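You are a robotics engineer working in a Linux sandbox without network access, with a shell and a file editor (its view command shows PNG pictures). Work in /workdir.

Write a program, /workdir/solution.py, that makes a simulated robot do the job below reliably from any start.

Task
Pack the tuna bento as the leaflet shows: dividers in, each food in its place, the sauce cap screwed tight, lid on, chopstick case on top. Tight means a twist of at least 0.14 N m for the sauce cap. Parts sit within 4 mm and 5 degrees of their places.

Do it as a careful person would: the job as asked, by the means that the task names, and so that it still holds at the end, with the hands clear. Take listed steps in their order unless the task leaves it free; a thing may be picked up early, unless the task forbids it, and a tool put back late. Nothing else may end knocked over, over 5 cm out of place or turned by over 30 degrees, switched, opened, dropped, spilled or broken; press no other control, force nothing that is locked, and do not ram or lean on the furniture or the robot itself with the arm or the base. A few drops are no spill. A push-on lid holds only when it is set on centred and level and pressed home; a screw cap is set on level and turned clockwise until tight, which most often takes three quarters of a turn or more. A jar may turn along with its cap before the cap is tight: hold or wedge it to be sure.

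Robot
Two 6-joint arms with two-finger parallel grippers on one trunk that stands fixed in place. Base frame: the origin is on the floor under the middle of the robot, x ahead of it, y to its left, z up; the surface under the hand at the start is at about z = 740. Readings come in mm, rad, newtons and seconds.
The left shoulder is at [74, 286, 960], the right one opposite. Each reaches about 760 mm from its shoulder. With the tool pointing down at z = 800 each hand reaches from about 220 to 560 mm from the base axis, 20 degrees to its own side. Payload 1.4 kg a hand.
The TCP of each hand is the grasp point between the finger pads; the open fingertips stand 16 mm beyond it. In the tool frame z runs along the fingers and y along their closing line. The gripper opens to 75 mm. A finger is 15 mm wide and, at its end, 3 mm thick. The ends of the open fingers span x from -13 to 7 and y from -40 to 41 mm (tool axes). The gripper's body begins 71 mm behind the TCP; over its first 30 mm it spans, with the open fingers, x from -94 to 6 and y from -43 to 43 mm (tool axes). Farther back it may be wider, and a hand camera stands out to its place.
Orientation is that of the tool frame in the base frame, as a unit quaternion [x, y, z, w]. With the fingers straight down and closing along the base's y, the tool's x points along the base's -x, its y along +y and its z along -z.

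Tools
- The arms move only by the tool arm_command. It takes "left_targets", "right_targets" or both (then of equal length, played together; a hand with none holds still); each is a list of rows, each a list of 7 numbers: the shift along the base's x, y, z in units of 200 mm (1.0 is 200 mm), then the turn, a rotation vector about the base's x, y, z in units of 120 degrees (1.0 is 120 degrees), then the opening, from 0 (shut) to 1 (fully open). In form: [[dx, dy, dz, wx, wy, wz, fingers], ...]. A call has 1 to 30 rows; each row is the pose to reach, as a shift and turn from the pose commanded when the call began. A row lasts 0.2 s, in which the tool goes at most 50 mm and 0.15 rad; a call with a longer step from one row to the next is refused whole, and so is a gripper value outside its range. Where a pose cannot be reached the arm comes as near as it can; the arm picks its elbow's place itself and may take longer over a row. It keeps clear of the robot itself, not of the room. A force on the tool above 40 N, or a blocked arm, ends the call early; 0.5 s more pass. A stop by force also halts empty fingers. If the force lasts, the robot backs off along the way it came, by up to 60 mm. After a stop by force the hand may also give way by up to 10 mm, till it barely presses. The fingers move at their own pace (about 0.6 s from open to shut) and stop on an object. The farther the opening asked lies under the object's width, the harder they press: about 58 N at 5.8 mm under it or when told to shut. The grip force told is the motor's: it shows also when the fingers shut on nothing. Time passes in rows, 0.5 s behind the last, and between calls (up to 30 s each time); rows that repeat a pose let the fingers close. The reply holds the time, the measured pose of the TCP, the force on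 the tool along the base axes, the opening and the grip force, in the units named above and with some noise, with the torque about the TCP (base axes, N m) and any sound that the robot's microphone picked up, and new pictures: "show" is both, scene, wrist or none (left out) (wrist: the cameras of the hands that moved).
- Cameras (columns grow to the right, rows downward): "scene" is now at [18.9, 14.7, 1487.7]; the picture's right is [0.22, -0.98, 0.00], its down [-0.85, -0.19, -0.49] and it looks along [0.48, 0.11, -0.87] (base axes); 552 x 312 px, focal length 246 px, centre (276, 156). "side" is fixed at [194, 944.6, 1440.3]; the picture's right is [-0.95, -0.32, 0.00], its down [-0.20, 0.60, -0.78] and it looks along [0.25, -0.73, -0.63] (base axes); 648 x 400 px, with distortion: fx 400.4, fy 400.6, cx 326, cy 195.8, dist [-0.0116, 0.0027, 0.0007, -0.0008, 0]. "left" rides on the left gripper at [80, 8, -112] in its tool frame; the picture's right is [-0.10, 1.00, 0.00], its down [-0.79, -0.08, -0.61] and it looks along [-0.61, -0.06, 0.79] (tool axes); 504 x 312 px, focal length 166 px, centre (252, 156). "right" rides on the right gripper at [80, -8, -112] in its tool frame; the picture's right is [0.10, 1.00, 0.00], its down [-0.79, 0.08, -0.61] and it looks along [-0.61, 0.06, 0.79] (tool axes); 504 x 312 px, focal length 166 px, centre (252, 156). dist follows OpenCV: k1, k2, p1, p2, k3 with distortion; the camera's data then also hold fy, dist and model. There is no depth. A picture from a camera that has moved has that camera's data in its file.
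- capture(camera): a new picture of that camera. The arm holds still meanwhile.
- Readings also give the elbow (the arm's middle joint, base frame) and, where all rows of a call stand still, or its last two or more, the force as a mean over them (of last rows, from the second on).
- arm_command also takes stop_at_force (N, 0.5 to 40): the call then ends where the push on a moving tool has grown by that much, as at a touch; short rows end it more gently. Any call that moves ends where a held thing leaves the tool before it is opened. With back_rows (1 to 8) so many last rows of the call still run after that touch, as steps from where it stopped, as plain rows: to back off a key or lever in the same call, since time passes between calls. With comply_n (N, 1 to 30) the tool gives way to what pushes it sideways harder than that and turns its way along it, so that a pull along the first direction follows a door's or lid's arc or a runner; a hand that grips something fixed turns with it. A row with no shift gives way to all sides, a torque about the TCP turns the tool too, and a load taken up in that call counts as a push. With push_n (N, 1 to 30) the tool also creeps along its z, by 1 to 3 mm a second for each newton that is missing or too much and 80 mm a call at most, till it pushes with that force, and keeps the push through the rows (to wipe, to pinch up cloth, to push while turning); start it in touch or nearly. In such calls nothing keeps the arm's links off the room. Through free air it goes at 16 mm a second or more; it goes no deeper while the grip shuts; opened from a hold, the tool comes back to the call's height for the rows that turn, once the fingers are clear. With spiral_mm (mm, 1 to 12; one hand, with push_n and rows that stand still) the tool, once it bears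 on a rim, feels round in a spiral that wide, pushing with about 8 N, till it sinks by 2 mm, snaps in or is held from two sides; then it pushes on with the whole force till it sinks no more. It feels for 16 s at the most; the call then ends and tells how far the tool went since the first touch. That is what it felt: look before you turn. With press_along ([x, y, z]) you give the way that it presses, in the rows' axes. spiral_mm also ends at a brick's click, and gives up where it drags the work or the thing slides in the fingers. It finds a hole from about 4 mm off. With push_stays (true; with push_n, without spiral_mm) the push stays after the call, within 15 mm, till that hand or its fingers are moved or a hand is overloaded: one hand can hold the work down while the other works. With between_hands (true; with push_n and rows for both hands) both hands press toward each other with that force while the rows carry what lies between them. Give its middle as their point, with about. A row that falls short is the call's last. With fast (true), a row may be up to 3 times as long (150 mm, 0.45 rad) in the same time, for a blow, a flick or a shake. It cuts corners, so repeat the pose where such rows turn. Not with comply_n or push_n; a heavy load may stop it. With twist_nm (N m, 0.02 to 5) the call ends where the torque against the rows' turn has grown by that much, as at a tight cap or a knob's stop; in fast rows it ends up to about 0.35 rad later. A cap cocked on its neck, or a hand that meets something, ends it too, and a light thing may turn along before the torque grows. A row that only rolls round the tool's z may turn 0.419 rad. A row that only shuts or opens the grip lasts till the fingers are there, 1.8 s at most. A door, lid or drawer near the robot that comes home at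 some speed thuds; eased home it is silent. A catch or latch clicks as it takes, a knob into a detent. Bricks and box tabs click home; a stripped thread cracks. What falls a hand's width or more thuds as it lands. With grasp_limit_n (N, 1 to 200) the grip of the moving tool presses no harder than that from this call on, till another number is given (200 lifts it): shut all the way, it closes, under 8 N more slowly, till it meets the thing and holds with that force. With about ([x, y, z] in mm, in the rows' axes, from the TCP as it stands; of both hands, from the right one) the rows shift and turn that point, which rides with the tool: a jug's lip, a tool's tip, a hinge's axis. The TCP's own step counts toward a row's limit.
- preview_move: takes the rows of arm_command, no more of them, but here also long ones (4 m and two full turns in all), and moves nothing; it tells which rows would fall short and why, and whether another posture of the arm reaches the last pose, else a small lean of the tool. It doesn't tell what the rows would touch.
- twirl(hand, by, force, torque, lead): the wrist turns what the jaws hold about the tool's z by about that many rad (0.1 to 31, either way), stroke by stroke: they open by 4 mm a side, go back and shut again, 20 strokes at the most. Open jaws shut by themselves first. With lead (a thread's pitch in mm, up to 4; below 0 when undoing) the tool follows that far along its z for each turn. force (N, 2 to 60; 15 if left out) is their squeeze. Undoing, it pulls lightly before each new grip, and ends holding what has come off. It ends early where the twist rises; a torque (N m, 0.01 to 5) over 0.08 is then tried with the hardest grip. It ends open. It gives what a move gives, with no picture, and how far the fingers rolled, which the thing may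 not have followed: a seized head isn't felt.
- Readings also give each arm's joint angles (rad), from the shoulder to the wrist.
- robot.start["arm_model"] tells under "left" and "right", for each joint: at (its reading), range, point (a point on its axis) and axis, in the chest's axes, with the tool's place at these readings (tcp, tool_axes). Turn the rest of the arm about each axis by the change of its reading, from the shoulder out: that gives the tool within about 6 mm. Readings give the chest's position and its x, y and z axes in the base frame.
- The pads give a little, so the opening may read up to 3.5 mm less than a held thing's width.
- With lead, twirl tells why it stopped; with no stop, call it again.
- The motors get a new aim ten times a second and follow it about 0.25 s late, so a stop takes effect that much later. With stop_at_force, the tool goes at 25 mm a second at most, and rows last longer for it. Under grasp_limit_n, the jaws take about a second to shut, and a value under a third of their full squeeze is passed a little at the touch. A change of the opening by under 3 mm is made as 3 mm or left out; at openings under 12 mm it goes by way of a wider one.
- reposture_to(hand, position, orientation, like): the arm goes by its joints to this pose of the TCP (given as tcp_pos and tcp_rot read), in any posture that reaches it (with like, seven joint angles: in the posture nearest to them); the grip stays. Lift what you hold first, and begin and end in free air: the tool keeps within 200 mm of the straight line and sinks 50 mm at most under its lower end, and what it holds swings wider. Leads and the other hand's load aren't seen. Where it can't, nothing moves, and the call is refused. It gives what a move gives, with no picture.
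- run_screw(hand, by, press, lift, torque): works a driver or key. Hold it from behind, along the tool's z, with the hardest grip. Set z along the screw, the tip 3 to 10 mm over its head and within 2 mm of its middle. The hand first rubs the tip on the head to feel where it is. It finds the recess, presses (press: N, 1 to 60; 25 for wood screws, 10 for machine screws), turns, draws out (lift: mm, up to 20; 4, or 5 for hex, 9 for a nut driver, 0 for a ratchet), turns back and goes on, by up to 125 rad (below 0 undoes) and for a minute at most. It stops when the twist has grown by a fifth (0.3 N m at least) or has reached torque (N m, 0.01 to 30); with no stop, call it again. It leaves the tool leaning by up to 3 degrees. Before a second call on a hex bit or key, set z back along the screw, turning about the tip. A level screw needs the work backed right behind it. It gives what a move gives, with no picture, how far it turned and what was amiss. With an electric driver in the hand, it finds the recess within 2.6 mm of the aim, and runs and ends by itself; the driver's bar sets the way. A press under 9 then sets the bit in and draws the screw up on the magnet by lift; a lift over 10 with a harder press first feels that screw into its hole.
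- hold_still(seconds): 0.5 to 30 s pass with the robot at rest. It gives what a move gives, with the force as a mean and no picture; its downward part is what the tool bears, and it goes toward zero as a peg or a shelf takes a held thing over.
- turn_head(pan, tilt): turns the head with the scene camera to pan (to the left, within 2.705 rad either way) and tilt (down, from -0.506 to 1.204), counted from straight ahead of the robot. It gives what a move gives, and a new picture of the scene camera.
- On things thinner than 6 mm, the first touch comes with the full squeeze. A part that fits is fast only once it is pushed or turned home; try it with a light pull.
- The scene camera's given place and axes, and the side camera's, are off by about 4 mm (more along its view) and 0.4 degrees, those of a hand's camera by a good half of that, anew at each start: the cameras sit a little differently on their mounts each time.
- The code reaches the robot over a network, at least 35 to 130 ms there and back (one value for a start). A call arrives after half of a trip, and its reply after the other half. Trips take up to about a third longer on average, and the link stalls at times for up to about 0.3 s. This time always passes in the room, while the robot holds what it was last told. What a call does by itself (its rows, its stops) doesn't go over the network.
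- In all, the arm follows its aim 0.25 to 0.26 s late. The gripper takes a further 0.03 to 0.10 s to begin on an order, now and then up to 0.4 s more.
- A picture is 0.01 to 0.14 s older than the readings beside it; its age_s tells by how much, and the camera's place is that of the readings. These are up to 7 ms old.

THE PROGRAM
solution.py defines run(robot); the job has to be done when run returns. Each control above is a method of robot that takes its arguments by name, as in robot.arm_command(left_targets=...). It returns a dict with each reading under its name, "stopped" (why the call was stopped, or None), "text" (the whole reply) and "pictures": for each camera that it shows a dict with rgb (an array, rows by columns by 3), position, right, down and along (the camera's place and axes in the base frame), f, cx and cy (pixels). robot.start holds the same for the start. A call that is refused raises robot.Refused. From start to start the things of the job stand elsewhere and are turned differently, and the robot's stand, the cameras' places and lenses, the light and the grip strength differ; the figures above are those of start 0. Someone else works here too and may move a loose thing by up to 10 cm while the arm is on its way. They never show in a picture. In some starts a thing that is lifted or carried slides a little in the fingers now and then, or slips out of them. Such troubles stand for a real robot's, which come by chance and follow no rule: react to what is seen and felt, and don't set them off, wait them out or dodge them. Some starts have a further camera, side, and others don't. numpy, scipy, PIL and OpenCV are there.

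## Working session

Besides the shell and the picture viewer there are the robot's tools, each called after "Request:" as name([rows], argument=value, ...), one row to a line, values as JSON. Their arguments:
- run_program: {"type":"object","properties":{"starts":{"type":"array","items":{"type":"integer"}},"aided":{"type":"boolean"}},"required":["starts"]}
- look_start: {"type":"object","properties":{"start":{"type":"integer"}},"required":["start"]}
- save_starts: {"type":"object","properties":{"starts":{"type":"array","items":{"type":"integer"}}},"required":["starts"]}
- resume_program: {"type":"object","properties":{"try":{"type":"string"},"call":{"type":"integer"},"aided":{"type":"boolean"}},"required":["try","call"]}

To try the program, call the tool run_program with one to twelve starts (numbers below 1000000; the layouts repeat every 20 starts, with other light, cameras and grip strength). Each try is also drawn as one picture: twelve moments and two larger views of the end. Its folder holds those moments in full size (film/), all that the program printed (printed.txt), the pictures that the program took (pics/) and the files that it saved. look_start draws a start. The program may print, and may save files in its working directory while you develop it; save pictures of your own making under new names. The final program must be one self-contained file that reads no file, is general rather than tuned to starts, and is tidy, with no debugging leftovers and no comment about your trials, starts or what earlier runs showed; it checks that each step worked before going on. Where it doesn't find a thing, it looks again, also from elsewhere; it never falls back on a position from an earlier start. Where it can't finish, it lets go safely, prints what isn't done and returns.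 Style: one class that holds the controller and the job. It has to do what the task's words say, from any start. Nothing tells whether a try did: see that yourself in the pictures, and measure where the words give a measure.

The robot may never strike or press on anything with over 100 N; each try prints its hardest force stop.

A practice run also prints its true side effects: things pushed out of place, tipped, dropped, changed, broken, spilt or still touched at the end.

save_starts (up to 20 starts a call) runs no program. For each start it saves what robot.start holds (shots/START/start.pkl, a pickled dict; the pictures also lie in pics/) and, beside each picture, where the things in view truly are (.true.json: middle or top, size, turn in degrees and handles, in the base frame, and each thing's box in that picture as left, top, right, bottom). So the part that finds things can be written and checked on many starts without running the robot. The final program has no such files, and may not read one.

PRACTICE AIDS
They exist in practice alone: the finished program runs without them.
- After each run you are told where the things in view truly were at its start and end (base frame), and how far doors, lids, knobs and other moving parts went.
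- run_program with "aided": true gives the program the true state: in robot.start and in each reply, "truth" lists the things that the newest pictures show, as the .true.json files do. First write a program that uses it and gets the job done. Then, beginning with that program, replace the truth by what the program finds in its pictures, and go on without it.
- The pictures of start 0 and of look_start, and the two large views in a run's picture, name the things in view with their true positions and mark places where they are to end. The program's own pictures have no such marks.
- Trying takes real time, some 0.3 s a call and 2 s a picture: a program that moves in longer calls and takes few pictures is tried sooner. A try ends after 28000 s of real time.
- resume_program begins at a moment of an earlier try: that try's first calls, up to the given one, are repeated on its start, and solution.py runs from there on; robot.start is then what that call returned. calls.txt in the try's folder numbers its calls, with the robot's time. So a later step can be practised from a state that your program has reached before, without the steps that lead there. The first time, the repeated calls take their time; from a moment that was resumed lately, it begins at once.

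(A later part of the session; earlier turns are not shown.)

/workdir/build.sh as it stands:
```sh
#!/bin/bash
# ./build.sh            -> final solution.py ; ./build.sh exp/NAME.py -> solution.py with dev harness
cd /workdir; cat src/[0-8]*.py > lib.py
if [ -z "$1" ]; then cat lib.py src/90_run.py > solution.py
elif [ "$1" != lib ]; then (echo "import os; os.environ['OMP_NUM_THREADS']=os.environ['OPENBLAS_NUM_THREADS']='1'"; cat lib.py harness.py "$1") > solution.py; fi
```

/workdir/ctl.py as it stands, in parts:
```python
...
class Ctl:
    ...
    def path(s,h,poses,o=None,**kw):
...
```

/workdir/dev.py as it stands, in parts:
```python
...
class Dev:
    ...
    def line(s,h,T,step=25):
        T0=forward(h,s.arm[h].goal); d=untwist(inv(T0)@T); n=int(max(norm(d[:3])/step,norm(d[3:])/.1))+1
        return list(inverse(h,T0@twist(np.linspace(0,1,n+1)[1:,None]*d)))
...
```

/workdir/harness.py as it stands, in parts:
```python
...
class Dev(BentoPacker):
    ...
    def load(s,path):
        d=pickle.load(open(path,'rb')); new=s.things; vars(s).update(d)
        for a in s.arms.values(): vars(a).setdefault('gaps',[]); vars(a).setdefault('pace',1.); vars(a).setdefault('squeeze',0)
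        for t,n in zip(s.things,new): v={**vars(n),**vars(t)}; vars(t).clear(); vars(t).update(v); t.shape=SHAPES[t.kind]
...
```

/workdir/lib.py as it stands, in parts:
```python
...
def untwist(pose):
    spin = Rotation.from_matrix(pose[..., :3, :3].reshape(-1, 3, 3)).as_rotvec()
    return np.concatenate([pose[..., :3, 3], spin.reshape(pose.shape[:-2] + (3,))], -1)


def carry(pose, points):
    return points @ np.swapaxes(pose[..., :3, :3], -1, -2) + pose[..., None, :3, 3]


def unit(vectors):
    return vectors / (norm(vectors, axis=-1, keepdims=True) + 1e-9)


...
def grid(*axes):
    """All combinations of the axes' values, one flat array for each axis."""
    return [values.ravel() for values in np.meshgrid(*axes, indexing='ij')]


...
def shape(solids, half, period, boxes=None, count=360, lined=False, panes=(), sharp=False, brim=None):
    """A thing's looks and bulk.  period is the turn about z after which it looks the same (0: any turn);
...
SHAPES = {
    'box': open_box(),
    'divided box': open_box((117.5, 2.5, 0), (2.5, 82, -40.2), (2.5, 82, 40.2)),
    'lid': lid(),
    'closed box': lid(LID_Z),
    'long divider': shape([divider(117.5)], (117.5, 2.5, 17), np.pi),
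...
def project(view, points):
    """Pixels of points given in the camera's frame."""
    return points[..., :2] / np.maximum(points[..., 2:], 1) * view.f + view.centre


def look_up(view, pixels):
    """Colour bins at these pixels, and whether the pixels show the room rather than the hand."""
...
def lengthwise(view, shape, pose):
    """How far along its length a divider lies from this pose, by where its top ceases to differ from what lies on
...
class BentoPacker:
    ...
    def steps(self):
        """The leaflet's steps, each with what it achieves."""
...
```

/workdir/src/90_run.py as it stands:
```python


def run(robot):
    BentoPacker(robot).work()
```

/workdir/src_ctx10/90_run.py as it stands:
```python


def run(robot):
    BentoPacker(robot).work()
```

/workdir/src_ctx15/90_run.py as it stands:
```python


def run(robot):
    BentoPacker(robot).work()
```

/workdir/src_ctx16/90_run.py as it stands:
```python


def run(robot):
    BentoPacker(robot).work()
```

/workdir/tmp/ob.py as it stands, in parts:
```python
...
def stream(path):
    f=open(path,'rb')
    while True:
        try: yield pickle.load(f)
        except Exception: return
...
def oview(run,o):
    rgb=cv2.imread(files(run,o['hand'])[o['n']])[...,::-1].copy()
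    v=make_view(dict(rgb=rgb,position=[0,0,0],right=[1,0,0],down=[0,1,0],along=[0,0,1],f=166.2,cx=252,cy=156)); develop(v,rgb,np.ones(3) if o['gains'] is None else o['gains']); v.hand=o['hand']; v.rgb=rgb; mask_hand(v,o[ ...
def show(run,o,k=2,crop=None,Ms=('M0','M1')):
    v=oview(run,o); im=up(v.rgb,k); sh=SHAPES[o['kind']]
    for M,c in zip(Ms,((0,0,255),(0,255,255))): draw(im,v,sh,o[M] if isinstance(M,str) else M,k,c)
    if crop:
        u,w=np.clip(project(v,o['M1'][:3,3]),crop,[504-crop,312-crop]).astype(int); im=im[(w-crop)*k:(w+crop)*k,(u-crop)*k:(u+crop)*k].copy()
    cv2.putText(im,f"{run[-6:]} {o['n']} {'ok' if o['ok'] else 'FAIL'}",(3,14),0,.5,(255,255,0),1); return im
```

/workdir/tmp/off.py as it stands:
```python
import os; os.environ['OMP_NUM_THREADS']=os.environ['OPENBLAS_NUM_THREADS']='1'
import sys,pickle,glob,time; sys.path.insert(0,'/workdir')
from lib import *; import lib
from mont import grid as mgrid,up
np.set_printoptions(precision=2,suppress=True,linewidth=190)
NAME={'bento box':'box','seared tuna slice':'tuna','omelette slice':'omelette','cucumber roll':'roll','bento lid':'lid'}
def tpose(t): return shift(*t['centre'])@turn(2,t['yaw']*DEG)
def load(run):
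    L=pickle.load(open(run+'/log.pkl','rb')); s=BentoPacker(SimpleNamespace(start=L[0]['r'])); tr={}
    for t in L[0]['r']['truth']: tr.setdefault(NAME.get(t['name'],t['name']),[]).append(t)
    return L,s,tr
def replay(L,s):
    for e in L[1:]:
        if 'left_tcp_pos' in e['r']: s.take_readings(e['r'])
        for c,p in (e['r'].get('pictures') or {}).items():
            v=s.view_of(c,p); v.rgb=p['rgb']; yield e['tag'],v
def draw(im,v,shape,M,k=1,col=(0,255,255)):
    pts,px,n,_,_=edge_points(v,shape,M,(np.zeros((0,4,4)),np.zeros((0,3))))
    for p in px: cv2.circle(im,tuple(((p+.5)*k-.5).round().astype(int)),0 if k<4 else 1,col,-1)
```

```bash
cd /workdir && sed -n '/===== dividers/,$p' runs/049_start448/log.txt | grep -vE "^ |^Trace|^During|^$|state saved" | cut -c1-190 | head -70
```

```text
[148] t=357 ===== dividers
[148] t=357 PICK long divider left [447.2 122.7 767.4] tilt 0 tool tilt 0 askew 0 open 25/5 cost 0.0/0.0 -> [480.7 399.3 777. ] yaw 105 tilt 0
[158] t=374  grasp miss [ 0.7 -1.4  1.7  0.3  0.2  0.1] width 4.3 force 54.7
[197] t=414  height 35.8 [ 2.5 -1.1 34.1 -0.8 -0.8  0. ] [-0.4 -1.3  7.4]
[201] t=425  height 34.8 [ 2.4 -3.2 33.  -1.2 -0.9  0.1] [ 1.4 -1.5  7.2]
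[205] t=435  height 33.4 [ 2.2 -3.4 31.7 -1.  -0.8  0. ] [-0.4 -2.   6.9]
[209] t=446  height 32.8 [ 1.7 -7.2 31.5 -1.9 -0.6 -0. ] [-0.5 -0.9  5.3]
placing the long divider: the long divider does not go in
[209] t=446 setback 1
[212] t=453  see long divider left FAILED 0.44 0.87
[212] t=453  see long divider left FAILED 0.39 0.74
[223] t=465  height 32.4 [ 1.  -1.2 30.  -0.3 -1.1 -0.1] [-1.4 -1.3  5.7]
[227] t=475  height 30.8 [ 2.4 -3.3 28.6 -0.9 -1.1 -0. ] [ 4.5 -1.3  5.9]
[231] t=486  height 30.7 [ 1.4 -5.6 28.9 -1.3 -0.9 -0.1] [ 5.2 -0.8  4. ]
[235] t=496  height 30.5 [ 2.1 -7.6 28.5 -1.7 -0.9 -0.4] [6.7 0.3 3.2]
placing the long divider: the long divider does not go in
[235] t=496 setback 2
[238] t=503  see long divider left FAILED 0.55 0.86
[255] t=521  height 33.7 [ 1.  -1.7 33.3 -0.6 -0.2  0.4] [ 0.1 -1.7  7.8]
[259] t=531  height 32.6 [ 1.5 -3.4 31.4 -1.1 -0.6 -0.1] [ 2.2 -1.2  6.4]
[263] t=542  height 32.2 [ 1.7 -4.5 30.9 -1.5 -0.6 -0.1] [ 3.3 -0.7  6. ]
[267] t=552  height 31.5 [ 1.5 -8.9 30.1 -2.  -0.6 -0.3] [ 5.  -0.   5.2]
placing the long divider: the long divider does not go in
[267] t=552 setback 3
[270] t=560  see long divider left FAILED 0.67 0.65
[281] t=572  height 33.9 [ 0.2 -0.7 33.7 -0.6 -0.1 -0.2] [-1.1  0.4  7.7]
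[285] t=582  height 32.4 [ 0.9 -3.9 31.3 -1.3 -0.5 -0.1] [ 1.2 -0.5  6. ]
[289] t=593  height 31.0 [ 2.4 -4.2 29.6 -1.  -0.7  0.1] [ 2.8 -0.3  5.5]
[293] t=603  height 29.8 [ 1.1 -7.8 28.1 -1.9 -0.8 -0.6] [4.7 1.4 2.5]
placing the long divider: the long divider does not go in
[293] t=603 setback 4
[313] t=628  height 30.8 [-0.1  0.2 30.7 -0.5 -0.1  0.2] [-1.3 -0.2  6.4]
[317] t=638  height 30.9 [ 1.2 -2.2 29.9 -0.8 -0.5 -0.1] [4.4 0.1 4.1]
[321] t=649  height 30.6 [ 2.2 -5.3 29.2 -1.4 -0.7 -0.2] [4.3 0.1 3.5]
[325] t=660  height 30.0 [-0.4 -8.7 28.5 -2.3 -0.6 -0.8] [4.4 0.7 1.9]
placing the long divider: the long divider does not go in
[325] t=660 setback 5
[339] t=679  height 22.5 [-1.8  1.1 22.   0.3  0.2 -0. ] [ 0.  -0.2  2.3]
[341] t=680  height 8.8 [-1.7  1.3  8.3  0.2  0.2  0. ] [ 0.1 -0.8  2.4]
[343] t=682  height -5.6 [-1.7  1.1 -6.5  0.2  0.4  0.1] [-0.1 -1.2  6.6]
[345] t=684  height -2.8 [-1.8  1.8 -3.7  0.4  0.4  0.1] [ 0.9 -1.4 -4.5]
[345] t=684  release [-1.8  1.8 -3.7  0.4  0.4  0.1] width 4.3 true [0. 0. 2.] yaw 0 tilt 0
[347] t=688 PICK short divider left [369.9 121.1 767.5] tilt 0 tool tilt 16 askew 0 open 25/5 cost 0.3/0.5 -> [491.  366.9 776.7] yaw -165 tilt 0
[359] t=703  grasp miss [-0.7 -1.1 -0.1  0.3 -0.1 -0.3] width 4.0 force 55.1
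[361] t=706 DROP short divider [  1.1 -31.1  -0.4]
[363] t=710 TRUE [([405.0, 120.0, 767.0], -90.0, 0), ([365.0, 94.0, 767.0], -90.0, 10)]
placing the short divider: the short divider slipped out of the fingers
[363] t=710 setback 6
RuntimeError: the short divider slipped out of the fingers
KeyError: 'too many setbacks'
```

```bash
cd /workdir && sed -n '/t=378 PICK/,$p' runs/049_start420/log.txt | grep -vE "^ |^Trace|^During|^$|state saved" | cut -c1-150 | head -12; echo; sed -n '/t=533 PICK/,$p' runs/049_start472/log.txt | grep -vE "^ |^Trace|^During|^$|state saved" | cut -c1-150 | head -12; echo;  sed -n '/t=532 PICK/,$p' runs/049_start446/log.txt | grep -vE "^ |^Trace|^During|^$|state saved" | cut -c1-150 | head -42
```

```text
[198] t=378 PICK short divider left [317.3  64.3 767. ] tilt 0 tool tilt 16 askew 0 open 25/5 cost 0.3/0.5 -> [508.8 213.4 776.9] yaw 178 tilt 0
[213] t=395  grasp miss [ 0.1 -0.5 -0.2  0.2 -0.1  0. ] width 4.2 force 58.1
[224] t=409  height 21.6 [ 0.2  0.2 21.6  0.  -0.  -0. ] [0.5 0.4 2.5]
[226] t=411  height 16.3 [-0.1  0.2 16.3 -0.   0.   0. ] [-0.4  1.   7.8]
[230] t=421  height 16.6 [-0.1  0.9 16.2  0.   0.3  0.1] [-1.4  0.8  7. ]
[234] t=432  height 16.7 [ 0.1  3.1 16.4  0.7  0.1 -0.5] [ 2.1 -0.3  7.4]
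[238] t=442  height 16.5 [-0.  -0.2 16.4  0.1  0.1  0.1] [1.3 0.8 5.9]
placing the short divider: the short divider does not go in
[238] t=442 setback 3
[252] t=464  height 21.5 [-0.9 -0.2 21.3  0.1  0.2  0.1] [0.7 0.1 2.5]
[254] t=466  height 16.1 [-1.4  0.  15.6  0.1  0.4  0.1] [0.5 0.9 7.2]
[258] t=476  height 16.1 [-1.6  0.8 15.5  0.   0.5 -0.1] [0.2 0.5 6.7]

[279] t=533 PICK short divider left [269.2  29.5 898.6] tilt 20 tool tilt 20 askew 0 open 25/5 cost 0.0/0.0
[291] t=543  grasp miss [-0.9  0.3  0.9  0.2 -0.  -0.2] width 4.2 force 56.9
[327] t=586  height 32.4 [ 3.7  0.4 31.5 -0.1 -0.6 -0. ] [-0.9  0.4  6. ]
[331] t=596  height 31.8 [ 4.5  0.7 30.7  0.3 -0.8 -0.3] [-3.  -1.1  5.3]
[335] t=607  height 30.3 [ 4.9 -0.1 28.5  0.1 -1.3  0.1] [-8.4 -3.1  4.3]
[339] t=617  height 27.9 [ 4.2  0.2 26.8  0.4 -0.8 -0.3] [-6.9 -3.6  3. ]
placing the short divider: the short divider does not go in
[339] t=617 setback 2
[367] t=654  height 25.7 [-0.1 -0.5 25.6 -0.2  0.1 -0.2] [ 0.2 -0.3  4.4]
[371] t=664  height 25.0 [ 2.4 -0.8 24.2 -0.2 -0.5  0.2] [-4.1 -2.1 -1.9]
[373] t=666  height 18.4 [ 2.5 -0.4 17.8 -0.3 -0.4  0.2] [-0.8 -0.9  7.8]
[377] t=676  height 18.3 [ 1.6  1.4 17.6  0.2 -0.5  0.1] [-3.  -2.3  7.2]

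[284] t=532 PICK short divider left [404.6 129.7 766.6] tilt 0 tool tilt 16 askew 0 open 25/5 cost 0.3/0.5 -> [477.1 449.8 777. ] yaw -168 tilt 0
[292] t=546  see short divider  FAILED 0.19 0.53
[297] t=550  see short divider  FAILED 0.02 0.46
[297] t=550  see short divider  FAILED 0.09 0.51
[298] t=552  grasp miss [-0.6  0.2 -0.  -1.1 -0.5  0.4] width 4.0 force 58.0
[300] t=554  see short divider left FAILED 0.10 0.75
[336] t=596  height 39.5 [-13.3  -1.1  35.5  -0.3   2.8  -0.1] [-0.7 -0.7  6.2]
[340] t=607  height 36.4 [-10.2  -1.5  33.2  -0.5   2.2   0.1] [-1.9  0.5  6.3]
[344] t=618  height 35.4 [-8.7 -1.2 32.4 -0.5  2.1  0.3] [-1.2  0.3  6.4]
[348] t=629  height 33.3 [-7.7 -1.1 30.9 -0.2  1.6  0.2] [-1.7  0.7  5.8]
placing the short divider: the short divider does not go in
[348] t=629 setback 2
[366] t=658  height 33.8 [-9.3 -1.8 31.  -0.5  1.9 -0. ] [-0.3  0.   5.4]
[370] t=669  height 33.4 [-8.5 -1.3 31.  -0.1  1.7  0. ] [-0.7  0.5  4.9]
[374] t=679  height 32.2 [-8.2 -2.5 30.  -0.4  1.6  0.1] [-0.5  0.7  4.9]
[378] t=690  height 30.7 [-7.1 -2.6 28.8 -0.5  1.3  0. ] [0.7 1.2 3.4]
placing the short divider: the short divider does not go in
[378] t=690 setback 3
[407] t=730  height 27.6 [ 1.2  0.  27.1  0.1 -0.4  0. ] [-0.9 -0.4  5.7]
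[411] t=740  height 20.1 [ 2.4 -1.  19.1 -0.1 -0.7  0.4] [ 2.8  1.8 -2.2]
[413] t=742  height 19.4 [ 2.3 -1.2 18.4 -0.1 -0.7  0.3] [-1.5  0.6  8.3]
[417] t=753  height 18.3 [ 2.  -1.1 17.3 -0.4 -0.7 -0. ] [ 0.4  1.1 10. ]
[421] t=764  height 13.6 [ 1.7 -0.6 12.5 -0.6 -0.7 -0.2] [2.2 2.2 7.1]
[425] t=774  height 5.1 [ 1.7 -0.7  3.9 -0.1 -0.8  1.2] [ 3.4  2.3 -2.9]
[427] t=776  height -2.3 [ 1.7 -0.3 -3.2 -0.1 -0.6  0.6] [0.1 0.6 9.8]
[429] t=778  height -1.1 [ 1.6  0.8 -2.1  0.  -0.7  0.2] [-1.  -0.3 -3.5]
[429] t=778  release [ 1.6  0.8 -2.1  0.  -0.7  0.2] width 4.0 true [-0.  0.  6.] yaw 1 tilt 3
```

```bash
cd /workdir && sed -n 1,60p tmp/v4.py; sed -n 1,40p tmp/v1.py; ls runs/049_start448/pics | sed -n 1,200p | tr '\n' ' '; sed -n 1,30p runs/049_start448/log.txt | cut -c1-170
```

```text
"""v4.py [-kK] [-cX,Y,W,H] RUN_S:N[:cam] ... -> raw pictures, zoomed"""
from ob import *
k=next((float(a[2:]) for a in sys.argv if a[:2]=='-k'),1); c=next(([int(x) for x in a[2:].split(',')] for a in sys.argv if a[:2]=='-c'),[0,0,504,312]); ims=[]
for a in sys.argv[1:]:
    if a[0]=='-': continue
    r,n,*cam=a.split(':'); F=files('runs/'+r.replace('_','_start'),(cam or ['left'])[0]); n=max(m for m in F if m<=int(n))
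    im=cv2.resize(cv2.imread(F[n])[c[1]:c[1]+c[3],c[0]:c[0]+c[2]],None,fx=k,fy=k,interpolation=cv2.INTER_CUBIC); cv2.putText(im,f'{r} {n}',(3,14),0,.5,(0,255,255),1); ims.append(im)
w=min(len(ims),max(1,1620//ims[0].shape[1]))
while len(ims)%w: ims.append(ims[0]*0)
cv2.imwrite('tmp/a.png',np.vstack([np.hstack(ims[j:j+w]) for j in range(0,len(ims),w)]))
"""v1.py RUN:N[:kind] ... -> observation overlays (raw | overlay)"""
from ob import *
ims=[]; raw='-r' in sys.argv; crop=next((int(a[2:]) for a in sys.argv if a[:2]=='-c'),None); k=next((int(a[2:]) for a in sys.argv if a[:2]=='-k'),1)
for a in sys.argv[1:]:
    if a[0]=='-': continue
    r,n,*kind=a.split(':'); run=rundir(r.replace('_','_start')) if not os.path.exists('runs/'+r.replace('_','_start')) else 'runs/'+r.replace('_','_start')
    O=[o for o in stream(run+'/obs.pkl') if o['n']==int(n) and(not kind or kind[0] in o['kind'])]
    if not O: print('none',a); O=[o for o in stream(run+'/obs.pkl') if o['n']<=int(n)]
    ims.append(show(run,O[-1],k,crop,() if raw else('M0','M1')))
w=max(1,1600//ims[0].shape[1])
while len(ims)%w and len(ims)>w: ims.append(ims[0]*0)
cv2.imwrite('tmp/a.png',np.vstack([np.hstack(ims[j:j+w]) for j in range(0,len(ims),w)])[...,::-1])
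000_left.json 000_left.png 000_right.json 000_right.png 000_scene.json 000_scene.png 000_side.json 000_side.png 006_scene.json 006_scene.png 009_left.json 009_left.png 011_left.json 011_left.png 014_left.json 014_left.png 018_left.json 018_left.png 021_left.json 021_left.png 023_left.json 023_left.png 026_left.json 026_left.png 030_right.json 030_right.png 033_right.json 033_right.png 035_right.json 035_right.png 038_right.json 038_right.png 040_right.json 040_right.png 043_right.json 043_right.png 045_right.json 045_right.png 049_left.json 049_left.png 052_left.json 052_left.png 054_left.json 054_left.png 057_left.json 057_left.png 059_left.json 059_left.png 063_right.json 063_right.png 067_right.json 067_right.png 069_right.json 069_right.png 072_right.json 072_right.png 074_right.json 074_right.png 077_right.json 077_right.png 079_right.json 079_right.png 082_right.json 082_right.png 085_right.json 085_right.png 087_right.json 087_right.png 089_right.json 089_right.png 093_right.json 093_right.png 097_left.json 097_left.png 100_left.json 100_left.png 105_right.json 105_right.png 107_right.json 107_right.png 110_right.json 110_right.png 112_right.json 112_right.png 116_left.json 116_left.png 118_left.json 118_left.png 120_left.json 120_left.png 123_left.json 123_left.png 127_left.json 127_left.png 139_left.json 139_left.png 141_left.json 141_left.png 143_left.json 143_left.png 145_left.json 145_left.png 149_left.json 149_left.png 151_left.json 151_left.png 157_left.json 157_left.png 160_left.json 160_left.png 162_left.json 162_left.png 164_left.json 164_left.png 167_left.json 167_left.png 168_left.json 168_left.png 171_left.json 171_left.png 177_left.json 177_left.png 180_left.json 180_left.png 183_left.json 183_left.png 185_left.json 185_left.png 187_left.json 187_left.png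 190_left.json 190_left.png 192_left.json 192_left.png 194_left.json 194_left.png 199_left.json 199_left.png 202_left.json 202_left.png 210_left.json 210_left.png 218_left.json 218_left.png 227_left.json 227_left.png 229_left.json 229_left.png 233_left.json 233_left.png 238_left.json 238_left.png 242_left.json 242_left.png 245_left.json 245_left.png 248_left.json 248_left.png 250_left.json 250_left.png 253_left.json 253_left.png 255_left.json 255_left.png 257_left.json 257_left.png 261_left.json 261_left.png 266_left.json 266_left.png 270_left.json 270_left.png 273_left.json 273_left.png 276_left.json 276_left.png 278_left.json 278_left.png 281_left.json 281_left.png 283_left.json 283_left.png 289_left.json 289_left.png 291_left.json 291_left.png 295_left.json 295_left.png 300_left.json 300_left.png 304_left.json 304_left.png 307_left.json 307_left.png 309_left.json 309_left.png 311_left.json 311_left.png 315_left.json 315_left.png [0] t=0 ===== survey
[35] t=88 table views
[58] t=138 state saved survey
[58] t=138 ===== box
[62] t=160  see tuna  FAILED -0.04 0.45
[62] t=160  see tuna  FAILED -0.21 0.58
[62] t=160  look for tuna [ 454.6 -332.9  755.1] 30 from 58 0.62 tilt 17
[68] t=178  look for rice ball [ 715.6 -293.8  754.5] 30 from 62 0.65 tilt 0
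[73] t=190  see rice ball  FAILED 0.67 0.92
[73] t=190  see rice ball  FAILED -0.27 0.39
[73] t=190  look for rice ball [711.7 -88.  754.5] 30 from 68 0.58 tilt 0
[79] t=209  see ginger cup  FAILED 0.75 0.69
[79] t=209  see ginger cup  FAILED 0.84 0.35
[79] t=209  see ginger cup  FAILED 0.53 0.38
[79] t=209  see ginger cup  FAILED 0.68 0.33
[79] t=209  look for ginger cup [323.6  10.2 752.7] 30 from 73 0.61 tilt 19
[85] t=229  see pot  FAILED 0.52 0.72
[85] t=229  see pot  FAILED 0.53 0.73
[85] t=229  see pot  FAILED 0.51 0.29
[85] t=229  see pot  FAILED 0.53 0.25
[85] t=229  see pot  FAILED 0.49 0.27
[85] t=229  see pot  FAILED 0.49 0.37
[85] t=229  see pot  FAILED 0.48 0.38
[85] t=229  see pot  FAILED 0.55 0.29
[85] t=229  see pot  FAILED 0.53 0.18
[85] t=229  see pot  FAILED 0.59 0.62
[85] t=229  see pot  FAILED 0.49 0.37
[85] t=229  see pot  FAILED 0.55 0.40
[85] t=229  see pot  FAILED 0.68 0.74
[85] t=229  see pot  FAILED 0.48 0.37
```

```bash
cd /workdir && python - <<'EOF'
import sys; sys.path.insert(0,'tmp')
from ob import *
for o in stream('runs/049_start448/obs.pkl'):
    if 148<=o['n']<=200 or 326<=o['n']<=345: print(o['n'],o['kind'],o['held'],o['ok'],np.round(o['stats'],2),np.round(untwist(inv(o['M0'])@o['M1'])*[1,1,1,57,57,57],1))
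EOF
python tmp/v1.py -k1 049_448:151:long 049_448:161:long 049_448:183:long 049_448:193:long 049_448:197:long 049_448:209:long
```

```text
148 box None 0.5236036954777417 [0.92 0.76] [-6.   2.2  0.6 -0.4 -0.2  0.2]
151 long divider None 0.6600641985666655 [0.71 0.85] [-0.6  1.   0.3  0.2  0.1 -0.1]
153 long divider None 0.7255698417177627 [0.64 0.88] [-1.1 -0.6  0.4 -0.1  0.1 -0. ]
155 long divider None 0.5474939243996296 [0.7  0.65] [ 0.5  0.6 -0.3  0.2 -0.  -0. ]
157 long divider None 0.49446946888653653 [0.76 0.55] [ 0.2  0.6 -0.3  0.1 -0.   0. ]
160 long divider left 0.49821053339077925 [0.46 0.58] [ 0.1 -0.5 -0.6  0.  -0.2  0.3]
162 box None 0.5696398178972539 [0.63 0.81] [ 4.8 -2.2  0.  -0.3  0.  -0.5]
164 box None 0.6306687084750479 [0.65 0.8 ] [ 1.  -0.6  0.  -0.1 -0.   0. ]
169 box None 0.6571801904097319 [0.67 0.79] [-0.4 -0.2  0.2 -0.   0.   0. ]
171 box None 0.6244755393179448 [0.64 0.76] [-0.7  0.2 -0.1  0.   0.1 -0.1]
179 box None 0.6309468781304081 [0.63 0.75] [-0.  -0.4  0.1 -0.1  0.  -0. ]
187 box None 0.6517630671822832 [0.62 0.77] [ 0.3 -0.  -0.1  0.  -0.   0.1]
195 box None 0.664025532109812 [0.64 0.77] [-0.1 -0.   0.1 -0.   0.  -0. ]
197 box None 0.5490905662972297 [0.62 0.75] [ 0.6  0.3 -0.8  0.1  0.   0. ]
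328 long divider left 0.5921643655616242 [0.78 0.82] [ 1.8 -0.3  1.8 -1.1 -2.9 -0.1]
330 box None 0.7229957574192095 [0.76 0.98] [-1.6 -1.   0.2 -0.1  0.  -0.3]
332 box None 0.7663287845342037 [0.73 0.96] [-0.6 -0.1  0.2 -0.  -0.  -0.1]
335 box None 0.8027453690427361 [0.72 0.96] [ 0.1  0.2 -0.1  0.  -0.1  0. ]
337 box None 0.7282422629977525 [0.73 0.89] [ 0.  -0.1 -0.  -0.  -0.   0. ]
339 box None 0.6531735908536385 [0.73 0.81] [ 0.4 -0.3 -0.1 -0.1 -0.1  0. ]
341 box None 0.5941422505755718 [0.64 0.77] [ 0.8 -0.2 -0.1 -0.  -0.1  0.1]
343 box None 0.49388241304119945 [0.58 0.63] [ 0.2  0.1 -0.3 -0.  -0.  -0. ]
345 box None 0.47519959327196476 [0.63 0.68] [-0.2  0.7  1.2  0.  -0.  -0. ]
none 049_448:161:long
none 049_448:183:long
none 049_448:193:long
none 049_448:197:long
none 049_448:209:long
```

```bash
cd /workdir && python tmp/v1.py -k1 049_448:153:long 049_448:160:long 049_448:171:box 049_448:195:box 049_448:197:box 049_448:337:box
```

```text
(no output)
```

View /workdir/tmp/a.png

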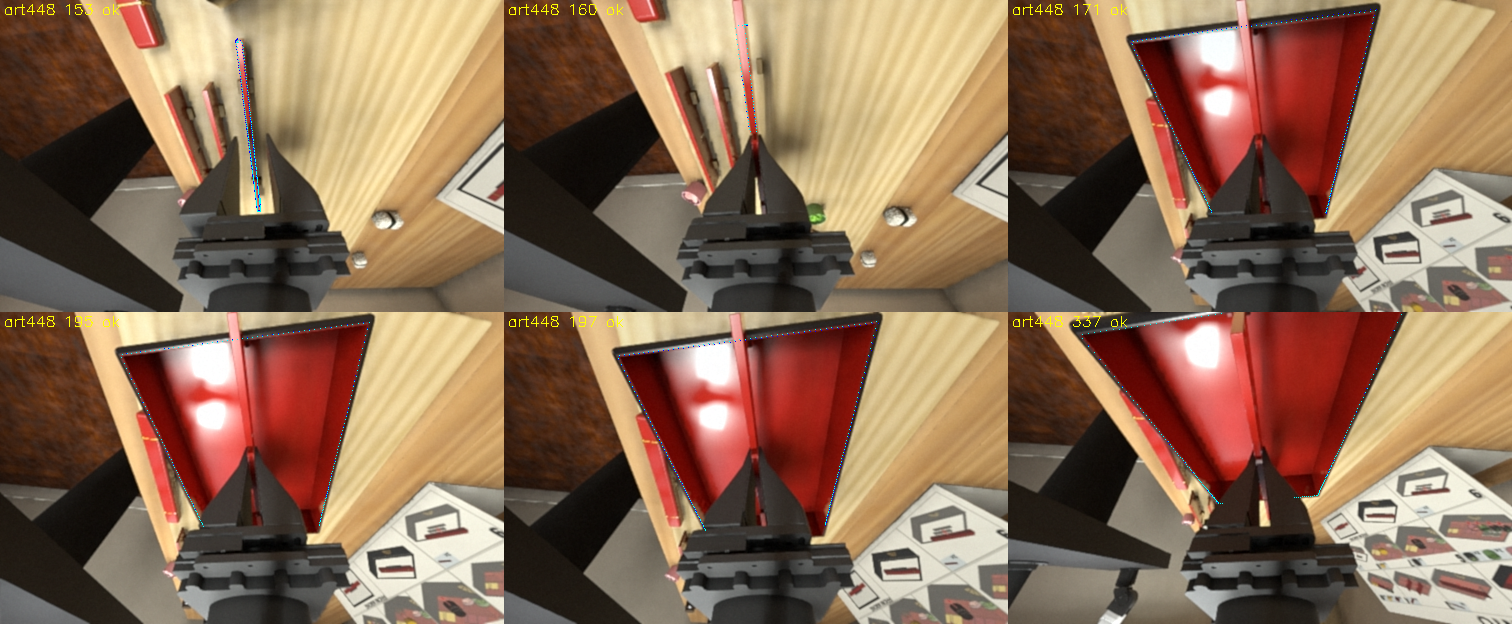

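```bash
cd /workdir && ls runs/049_start448 | tr '\n' ' '; cat runs/049_start448/pics/194_left.json | head -c 600; echo; grep -n "height" runs/047_start*/log.txt | awk -F: '{print $1}' | sort | uniq -c; grep -c "does not go in" runs/04[2-8]_start*/log.txt | grep -v ":0"; python tmp/v4.py -k3 -c170,0,170,200 049_448:194 049_448:199 049_448:210 
```

```text
box.stamp box.state calls.pkl calls.txt film film.png log.txt obs.pkl pics printed.txt solution.py survey.stamp survey.state {"position": [467.1, 512.8, 956.9], "right": [0.9952, 0.0971, 0.0123], "down": [0.0699, -0.7935, 0.6045], "along": [0.0684, -0.6008, -0.7965], "f": 166.2, "cx": 252.0, "cy": 156.0, "age_s": 0.045}
     12 runs/047_start100/log.txt
     13 runs/047_start104/log.txt
     12 runs/047_start105/log.txt
     12 runs/047_start121/log.txt
      8 runs/047_start126/log.txt
     12 runs/047_start132/log.txt
     12 runs/047_start135/log.txt
```

View /workdir/tmp/a.png

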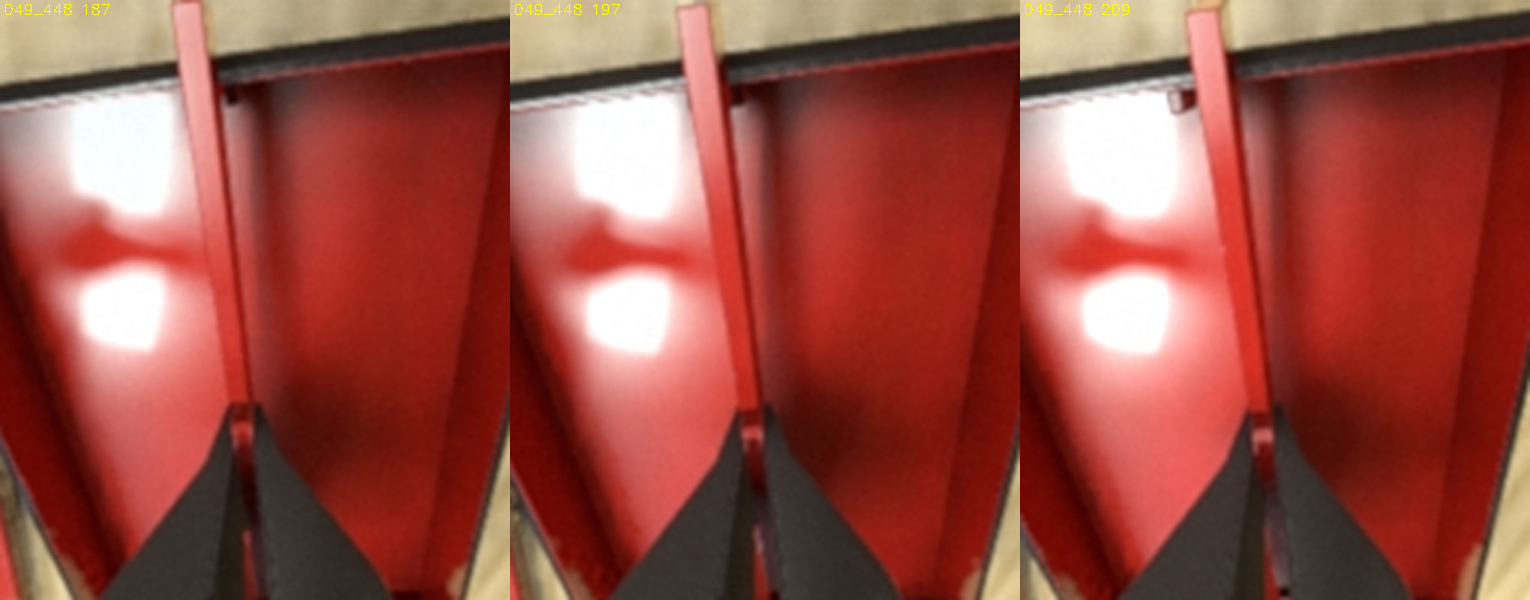

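```bash
cd /workdir && cat > tmp/v5.py <<'EOF'
"""v5.py RUN_S X,Y,W,H K N:kind ... -> cropped overlays"""
from ob import *
run='runs/'+sys.argv[1].replace('_','_start'); x,y,w,h=map(int,sys.argv[2].split(',')); k=int(sys.argv[3]); ims=[]; S=list(stream(run+'/obs.pkl'))
for a in sys.argv[4:]:
    n,kind=a.split(':'); O=[o for o in S if o['n']==int(n) and kind in o['kind']]
    if not O: print('none',a); continue
    im=show(run,O[-1],k,None,('M1',))[y*k:(y+h)*k,x*k:(x+w)*k].copy(); cv2.putText(im,a,(3,h*k-6),0,.5,(255,255,0),1); ims.append(im)
w=max(1,1620//ims[0].shape[1])
while len(ims)%w and len(ims)>w: ims.append(ims[0]*0)
cv2.imwrite('tmp/a.png',np.vstack([np.hstack(ims[j:j+w]) for j in range(0,len(ims),w)])[...,::-1])
EOF
python tmp/v5.py 049_448 205,0,85,200 3 151:long 153:long 155:long 157:long 160:long 328:long; grep -n "def lengthwise" -A28 src/1*.py
```

```text
src/15_vision.py:264:def lengthwise(view, shape, pose):
src/15_vision.py-265-    """How far along its length a divider lies from this pose, by where its top ceases to differ from what lies on
src/15_vision.py-266-    either side of it.  It is 0 unless the camera is over one end, and that shows clearly."""
src/15_vision.py-267-    eye, steps = inv(pose)[:3, 3], np.arange(-24, 25)
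src/15_vision.py-268-    lines = np.c_[tuple(grid(np.sign(eye[0]) * (shape.half[0] + steps), [-6, 0, 6], shape.half[2]))].reshape(-1, 3, 3)
src/15_vision.py-269-    pixels = project(view, carry(pose, lines)).astype(np.float32)
src/15_vision.py-270-    if unit(eye - lines)[..., 2].min() < 0.85 or eye[2] > 220 or not look_up(view, pixels[:36])[1].all():
src/15_vision.py-271-        return 0
src/15_vision.py-272-    colour = cv2.remap(view.colour, pixels[..., 0], pixels[..., 1], cv2.INTER_LINEAR, borderMode=cv2.BORDER_REPLICATE)
src/15_vision.py-273-    contrast = norm(np.diff(colour, axis=1), axis=2).min(1)
src/15_vision.py-274-    top = np.clip(contrast / (0.45 * np.median(contrast[:12]) + 3) - 1, -0.7, 0.7)
src/15_vision.py-275-    last = np.argmax(np.cumsum(top)[4:-5]) + 4
src/15_vision.py-276-    return np.sign(eye[0]) * steps[last] * (min(top[:last + 1].mean(), -top[last + 1:].mean()) > 0.4)
src/15_vision.py-277-
src/15_vision.py-278-
src/15_vision.py-279-def swivel(view, pose):
src/15_vision.py-280-    """By what angle a short divider is turned about its middle from this pose; 0 unless that shows clearly."""
src/15_vision.py-281-    angle, aside = grid(np.arange(-16, 17) * DEG, [-1.5, 0, 1.5])
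src/15_vision.py-282-    lines = np.c_[tuple(grid(np.r_[-78:-12:3, 15:79:3], [-5, 0, 5], 17))]
src/15_vision.py-283-    pixels = project(view, carry(pose @ shift(y=aside) @ turn(2, angle), lines)).astype(np.float32)
src/15_vision.py-284-    seen = look_up(view, pixels)[1].reshape(len(angle), -1, 3).all(2)
src/15_vision.py-285-    colour = cv2.remap(view.colour, pixels[..., 0], pixels[..., 1], cv2.INTER_LINEAR, borderMode=cv2.BORDER_REPLICATE)
src/15_vision.py-286-    light = np.log((colour @ inv(OPPONENT)[0]).clip(0) + 20).reshape(len(angle), -1, 3)
src/15_vision.py-287-    scores = (np.tanh((light[..., 1] - light[..., ::2].max(2)) / 0.2).clip(0) * seen).sum(1) / seen.sum(1).clip(30)
src/15_vision.py-288-    return angle[scores.argmax()] * (seen.mean() > 0.5 and scores.max() > scores[abs(angle) < 1.5 * DEG].max() + 0.15)
src/15_vision.py-289-
src/15_vision.py-290-
```

View /workdir/tmp/a.png

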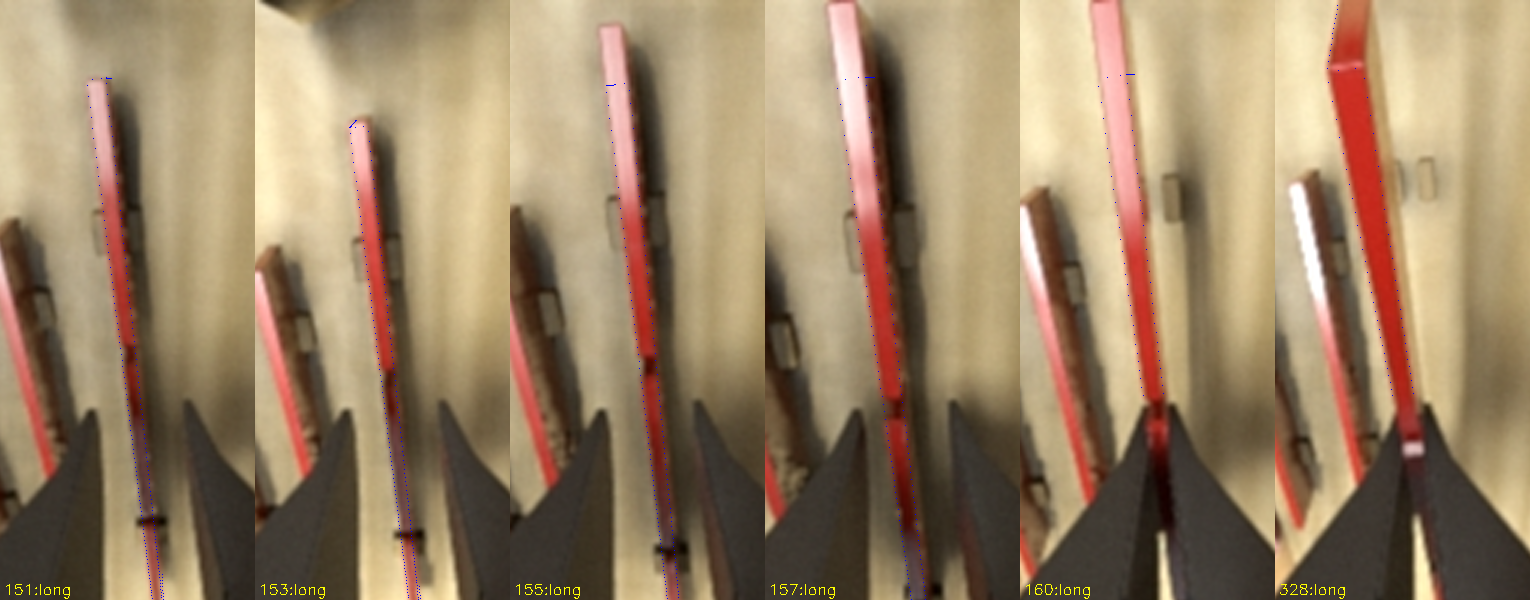

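```bash
cd /workdir && cat tmp/ob.py; ls runs | sed 's/_start.*//' | sort | uniq -c | tail -14 | tr '\n' ' '; grep -n "def slots_fit" -B2 -A22 src/*.py; grep -n "def fallen" -A14 src/*.py; grep -n "def look_for" -A52 src/27_find.py
```

```text
from off import *
import json
def stream(path):
    f=open(path,'rb')
    while True:
        try: yield pickle.load(f)
        except Exception: return
def rundir(r): return sorted(glob.glob(f'runs/{r}*'))[0]
def pic(run,n,cam):
    j=json.load(open(f'{run}/pics/{n:03d}_{cam}.json')); j=j.get('camera',j); j['rgb']=cv2.imread(f'{run}/pics/{n:03d}_{cam}.png')[...,::-1].copy(); return j
import functools
@functools.cache
def files(run,cam):
    F=sorted([f for f in glob.glob(f'{run}/pics/*_{cam}.png') if '/000_' not in f],key=lambda f:int(f.split('/')[-1].split('_')[0]))
    N=[n for n,name,kw,r in stream(run+'/calls.pkl') if kw.get('camera')==cam or (name=='turn_head' and cam=='scene')]
    return dict(zip(N[::-1],F[::-1]) if len(F)>len(N) else zip(N,F))
def oview(run,o):
    rgb=cv2.imread(files(run,o['hand'])[o['n']])[...,::-1].copy()
    v=make_view(dict(rgb=rgb,position=[0,0,0],right=[1,0,0],down=[0,1,0],along=[0,0,1],f=166.2,cx=252,cy=156)); develop(v,rgb,np.ones(3) if o['gains'] is None else o['gains']); v.hand=o['hand']; v.rgb=rgb; mask_hand(v,o['width']); return v
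def show(run,o,k=2,crop=None,Ms=('M0','M1')):
    v=oview(run,o); im=up(v.rgb,k); sh=SHAPES[o['kind']]
    for M,c in zip(Ms,((0,0,255),(0,255,255))): draw(im,v,sh,o[M] if isinstance(M,str) else M,k,c)
    if crop:
        u,w=np.clip(project(v,o['M1'][:3,3]),crop,[504-crop,312-crop]).astype(int); im=im[(w-crop)*k:(w+crop)*k,(u-crop)*k:(u+crop)*k].copy()
    cv2.putText(im,f"{run[-6:]} {o['n']} {'ok' if o['ok'] else 'FAIL'}",(3,14),0,.5,(255,255,0),1); return im
      4 035       8 036       1 037       1 038       1 040       1 041       8 042       8 043       1 044       4 045       8 046      12 047      12 048      12 049 src/17_match.py-38-
src/17_match.py-39-
src/17_match.py:40:def slots_fit(view, kind, pose):
src/17_match.py-41-    """How much better a divider's slots show where this pose has them than along its other edge."""
src/17_match.py-42-    slots, edge = ([-40.2, 40.2], 1) if kind == 'long divider' else ([0], -1)
src/17_match.py-43-    side, slot, off, x, z = grid([edge, -edge], slots, np.arange(-5, 6), [-8, 0, 8], [5, 8, 11])
src/17_match.py-44-    pixels = project(view, carry(pose, np.c_[slot + off + x, 0 * x, side * z])).astype(np.float32)
src/17_match.py-45-    colour = cv2.remap(view.colour, *pixels.T[:, None], cv2.INTER_LINEAR).reshape(2, -1, 11, 3, 3, 3).mean(4)
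src/17_match.py-46-    steps = norm(np.diff(colour, axis=3), axis=4).min(3).max(2)
src/17_match.py-47-    return (steps[0] - steps[1]) @ look_up(view, pixels)[1].reshape(2, len(slots), -1).all((0, 2))
src/17_match.py-48-
src/17_match.py-49-
src/17_match.py-50-def outline_share(view, shape, pose, blocks):
src/17_match.py-51-    """The share of the shape's edges that the picture shows at this pose (camera frame)."""
src/17_match.py-52-    _, pixels, normal, materials, crease = edge_points(view, shape, pose, blocks)
src/17_match.py-53-    if len(pixels) < 8:
src/17_match.py-54-        return 0.0
src/17_match.py-55-    by_contrast = np.mean(materials[:, 0] == MATERIALS.index('seared')) > 0.75
src/17_match.py-56-    return np.mean(find_edges(view, shape, pixels, normal, materials, crease, 2, by_contrast)[1] > 0)
src/17_match.py-57-
src/17_match.py-58-
src/17_match.py-59-def raw_side_fits(view, pose, blocks):
src/17_match.py-60-    """How well the picture agrees, from 0 to 1, with which broad face of a tuna slice at this pose is the red one."""
src/17_match.py-61-    facing = -unit(pose[:3, 3]) @ pose[:3, 2]
src/17_match.py-62-    points = carry(pose, np.c_[tuple(grid(np.linspace(-7, 7, 6), np.linspace(-16, 16, 7), 8 * np.sign(facing)))])
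src/17_match.py:25:def fallen(kind, pose):
src/17_match.py-26-    return kind.endswith('divider') and tilt_of(pose) > 0.8
src/17_match.py-27-
src/17_match.py-28-
src/17_match.py-29-def looks(kind, pose):
src/17_match.py-30-    """A divider that has fallen over shows a red side instead of mirroring the board."""
src/17_match.py-31-    return SHAPES['fallen ' + kind if fallen(kind, pose) else kind]
src/17_match.py-32-
src/17_match.py-33-
src/17_match.py-34-def leaning(shape):
src/17_match.py-35-    """The further covariance of a thing that has been dropped, and may lean on anything."""
src/17_match.py-36-    turns = np.minimum(8 / np.sqrt(shape.half @ shape.half - shape.half**2), 0.35) * [1, 1, shape.period > 0]
src/17_match.py-37-    return np.diag(np.square([5, 5, 5, *turns]))
src/17_match.py-38-
src/17_match.py-39-
185:    def look_for(self, thing, pose, radius):
186-        """Looks for the thing within this radius of the pose, and tells how well the pictures bear it out."""
187-        views, region = self.views_round(thing, pose, radius)
188-        ways = self.variants(thing, thing.pose, 1) if thing is self.box and thing.pose is not None else []
189-        if views and not self.identify(views, [thing], region):
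190-            ways += self.variants(thing, self.where(thing), 12)
191-            ways += [(self.where(thing), leaning(thing.shape) / 4)] * (thing.tumbled and thing in self.dividers)
192-        self.examined = thing
193-        merit = self.choose(views, thing, ways) if views else 0
194-        if merit and fallen(thing.kind, self.where(thing)):
195-            pose = self.where(thing)
196-            if sum(slots_fit(view, thing.kind, inv(self.camera(view)) @ pose) for view in views) < 0:
197-                self.assume(thing, pose @ turn(0, np.pi), leaning(thing.shape) / 25, thing.holder)
198-        return merit
199-
200-    def table_views(self, count):
201-        """Pictures of the whole working area, and that area's bounds."""
202-        x, y = self.board[:2, 3]
203-        region = np.array([x - 210, y - 560, x + 230, y + 680])
204-        spots = np.c_[tuple(grid(np.arange(*region[::2], 55), np.arange(*region[1::2], 55), [BOARD_Z + 15]))]
205-        sides = {'left': spots[:, 1] > y - 60, 'right': spots[:, 1] < y}
206-        return [view for hand in SIDE for view in self.look_over(hand, spots[sides[hand]], (900, 1010), count)], region
207-
208-    def likely_spots(self, thing, views, region):
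209-        spots = []
210-        for each in self.candidates(views, thing, region, 6) if views else []:
211-            if self.vacant(thing, each.pose) and all(norm((each.pose - spot)[:3, 3]) > 25 for spot in spots):
212-                spots.append(each.pose)
213-        return spots
214-
215-    def leads(self, thing):
216-        """Where to look for the thing, within what radius and how sure to be of it: where it was, then round about,
217-        then all over the table.  Wood and lacquer may pass for tuna, which therefore has to be seen better."""
218-        sure = 0.38 if thing.kind == 'tuna' else 0.3
219-        if thing.pose is not None:
220-            pose, slight = self.where(thing), thing.shape.small or thing in self.dividers
221-            yield pose, 30 if slight else 140, sure
222-            if slight:
223-                for spot in self.likely_spots(thing, *self.views_round(thing, pose, 140))[:2]:
224-                    yield spot, 30, sure
225-        for needed in (sure, 0.3):
226-            for spot in self.likely_spots(thing, *self.table_views(5))[:4]:
227-                yield spot, 30, needed
228-            thing.tumbled = True
229-
230-    def locate(self, thing):
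231-        """Makes sure where an unknown or doubtful thing is."""
232-        if thing.holder in SIDE or thing.pose is not None and not thing.doubtful:
233-            return
234-        if any(self.held('left') is each for each in (self.box, self.lid)):
235-            self.unload('left')
236-        for pose, radius, needed in self.leads(thing):
237-            if self.look_for(thing, pose, radius) > needed:
```

```bash
cd /workdir && ./build.sh lib && cat > tmp/l7.py <<'EOF'
"""collect the contrast profiles at divider ends"""
from ob import *
out=[]
for run in sorted(glob.glob('runs/04[0-9]_start*')):
    if not os.path.exists(run+'/obs.pkl'): continue
    O=[o for o in stream(run+'/obs.pkl') if o['kind'].endswith('divider') and o['held'] is None and o['ok'] and o['hand']=='left' and abs(o['width']-25)<13]
    for o in O:
        sh=SHAPES[o['kind']]; pose=o['M1']; eye=inv(pose)[:3,3]; steps=np.arange(-24,25)
        if abs(abs(eye[0])-sh.half[0]-8)>5 or eye[2]<150: continue
        lines=np.c_[tuple(grid(np.sign(eye[0])*(sh.half[0]+steps),[-6,0,6],sh.half[2]))].reshape(-1,3,3)
        if unit(eye-lines)[...,2].min()<.85 or eye[2]>220: continue
        try: v=oview(run,o)
        except Exception: continue
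        px=project(v,carry(pose,lines)).astype(np.float32)
        if not look_up(v,px[:36])[1].all(): continue
        col=cv2.remap(v.colour,px[...,0],px[...,1],cv2.INTER_LINEAR,borderMode=cv2.BORDER_REPLICATE)
        L=np.c_[tuple(grid(np.sign(eye[0])*(sh.half[0]+steps),np.arange(-9,10),sh.half[2]))].reshape(49,19,3); p=project(v,carry(pose,L)).astype(np.float32)
        out.append(dict(run=run[5:].replace('start',''),n=o['n'],kind=o['kind'],col=col,old=lengthwise(v,sh,pose)*np.sign(eye[0]),rgb=cv2.remap(v.rgb,p[...,0],p[...,1],cv2.INTER_LINEAR)))
pickle.dump(out,open('tmp/ends.pkl','wb')); print(len(out)); print(np.unique([o['old'] for o in out],return_counts=True))
EOF
python tmp/l7.py && cat > tmp/l8.py <<'EOF'
from ob import *
E=pickle.load(open('tmp/ends.pkl','rb')); steps=np.arange(-24,25)
def new(col):
    contrast=norm(np.diff(col,axis=1),axis=2).min(1); c=np.log(contrast+4)
    k=np.arange(5,42); gain=np.array([c[j-5:j].mean()-c[j+2:].mean() - 1.0*max(0,c[j+2:j+6].mean()-c[j+2:].mean()) for j in k])
    top=np.array([min(np.median(c[:j]),c[j-3:j].mean())-max(c[j+2:j+5].mean(),np.median(c[j+2:])) for j in k])
    j=top.argmax(); return steps[k[j]],top[j]
for e in E: e['new'],e['q']=new(e['col'])
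print(np.unique([e['new'] for e in E],return_counts=True)); print(np.percentile([e['q'] for e in E],[0,2,10,50,90]).round(2))
S=[e for e in E if abs(e['old'])>2 or abs(e['new'])>2 or e['q']<.6]; ims=[]
for e in S[:40]:
    im=cv2.resize(e['rgb'][::-1],None,fx=4,fy=4,interpolation=cv2.INTER_CUBIC); im=np.vstack([im,np.zeros((44,76,3),np.uint8)])
    for v,c,x in((0,(0,0,255),0),(e['old'],(255,255,0),10),(e['new'],(0,255,0),56)): y=int((24-v)*4+2); cv2.line(im,(x,y),(x+18,y),c,1)
    cv2.putText(im,e['run'],(0,208),0,.4,(255,255,255),1); cv2.putText(im,'%d %.2f'%(e['n'],e['q']),(0,224),0,.4,(255,255,255),1); ims.append(im)
while len(ims)%20: ims.append(ims[0]*0)
cv2.imwrite('tmp/a.png',np.vstack([np.hstack(ims[j:j+20]) for j in range(0,len(ims),20)])[...,::-1]); print(len(S))
EOF
python tmp/l8.py
```

```text
41
(array([-10.,  -1.,   0.,   1.]), array([ 1, 13, 26,  1]))
(array([-1,  0,  1]), array([ 2, 12, 27]))
[0.79 1.08 1.33 1.6  1.95]
1
```

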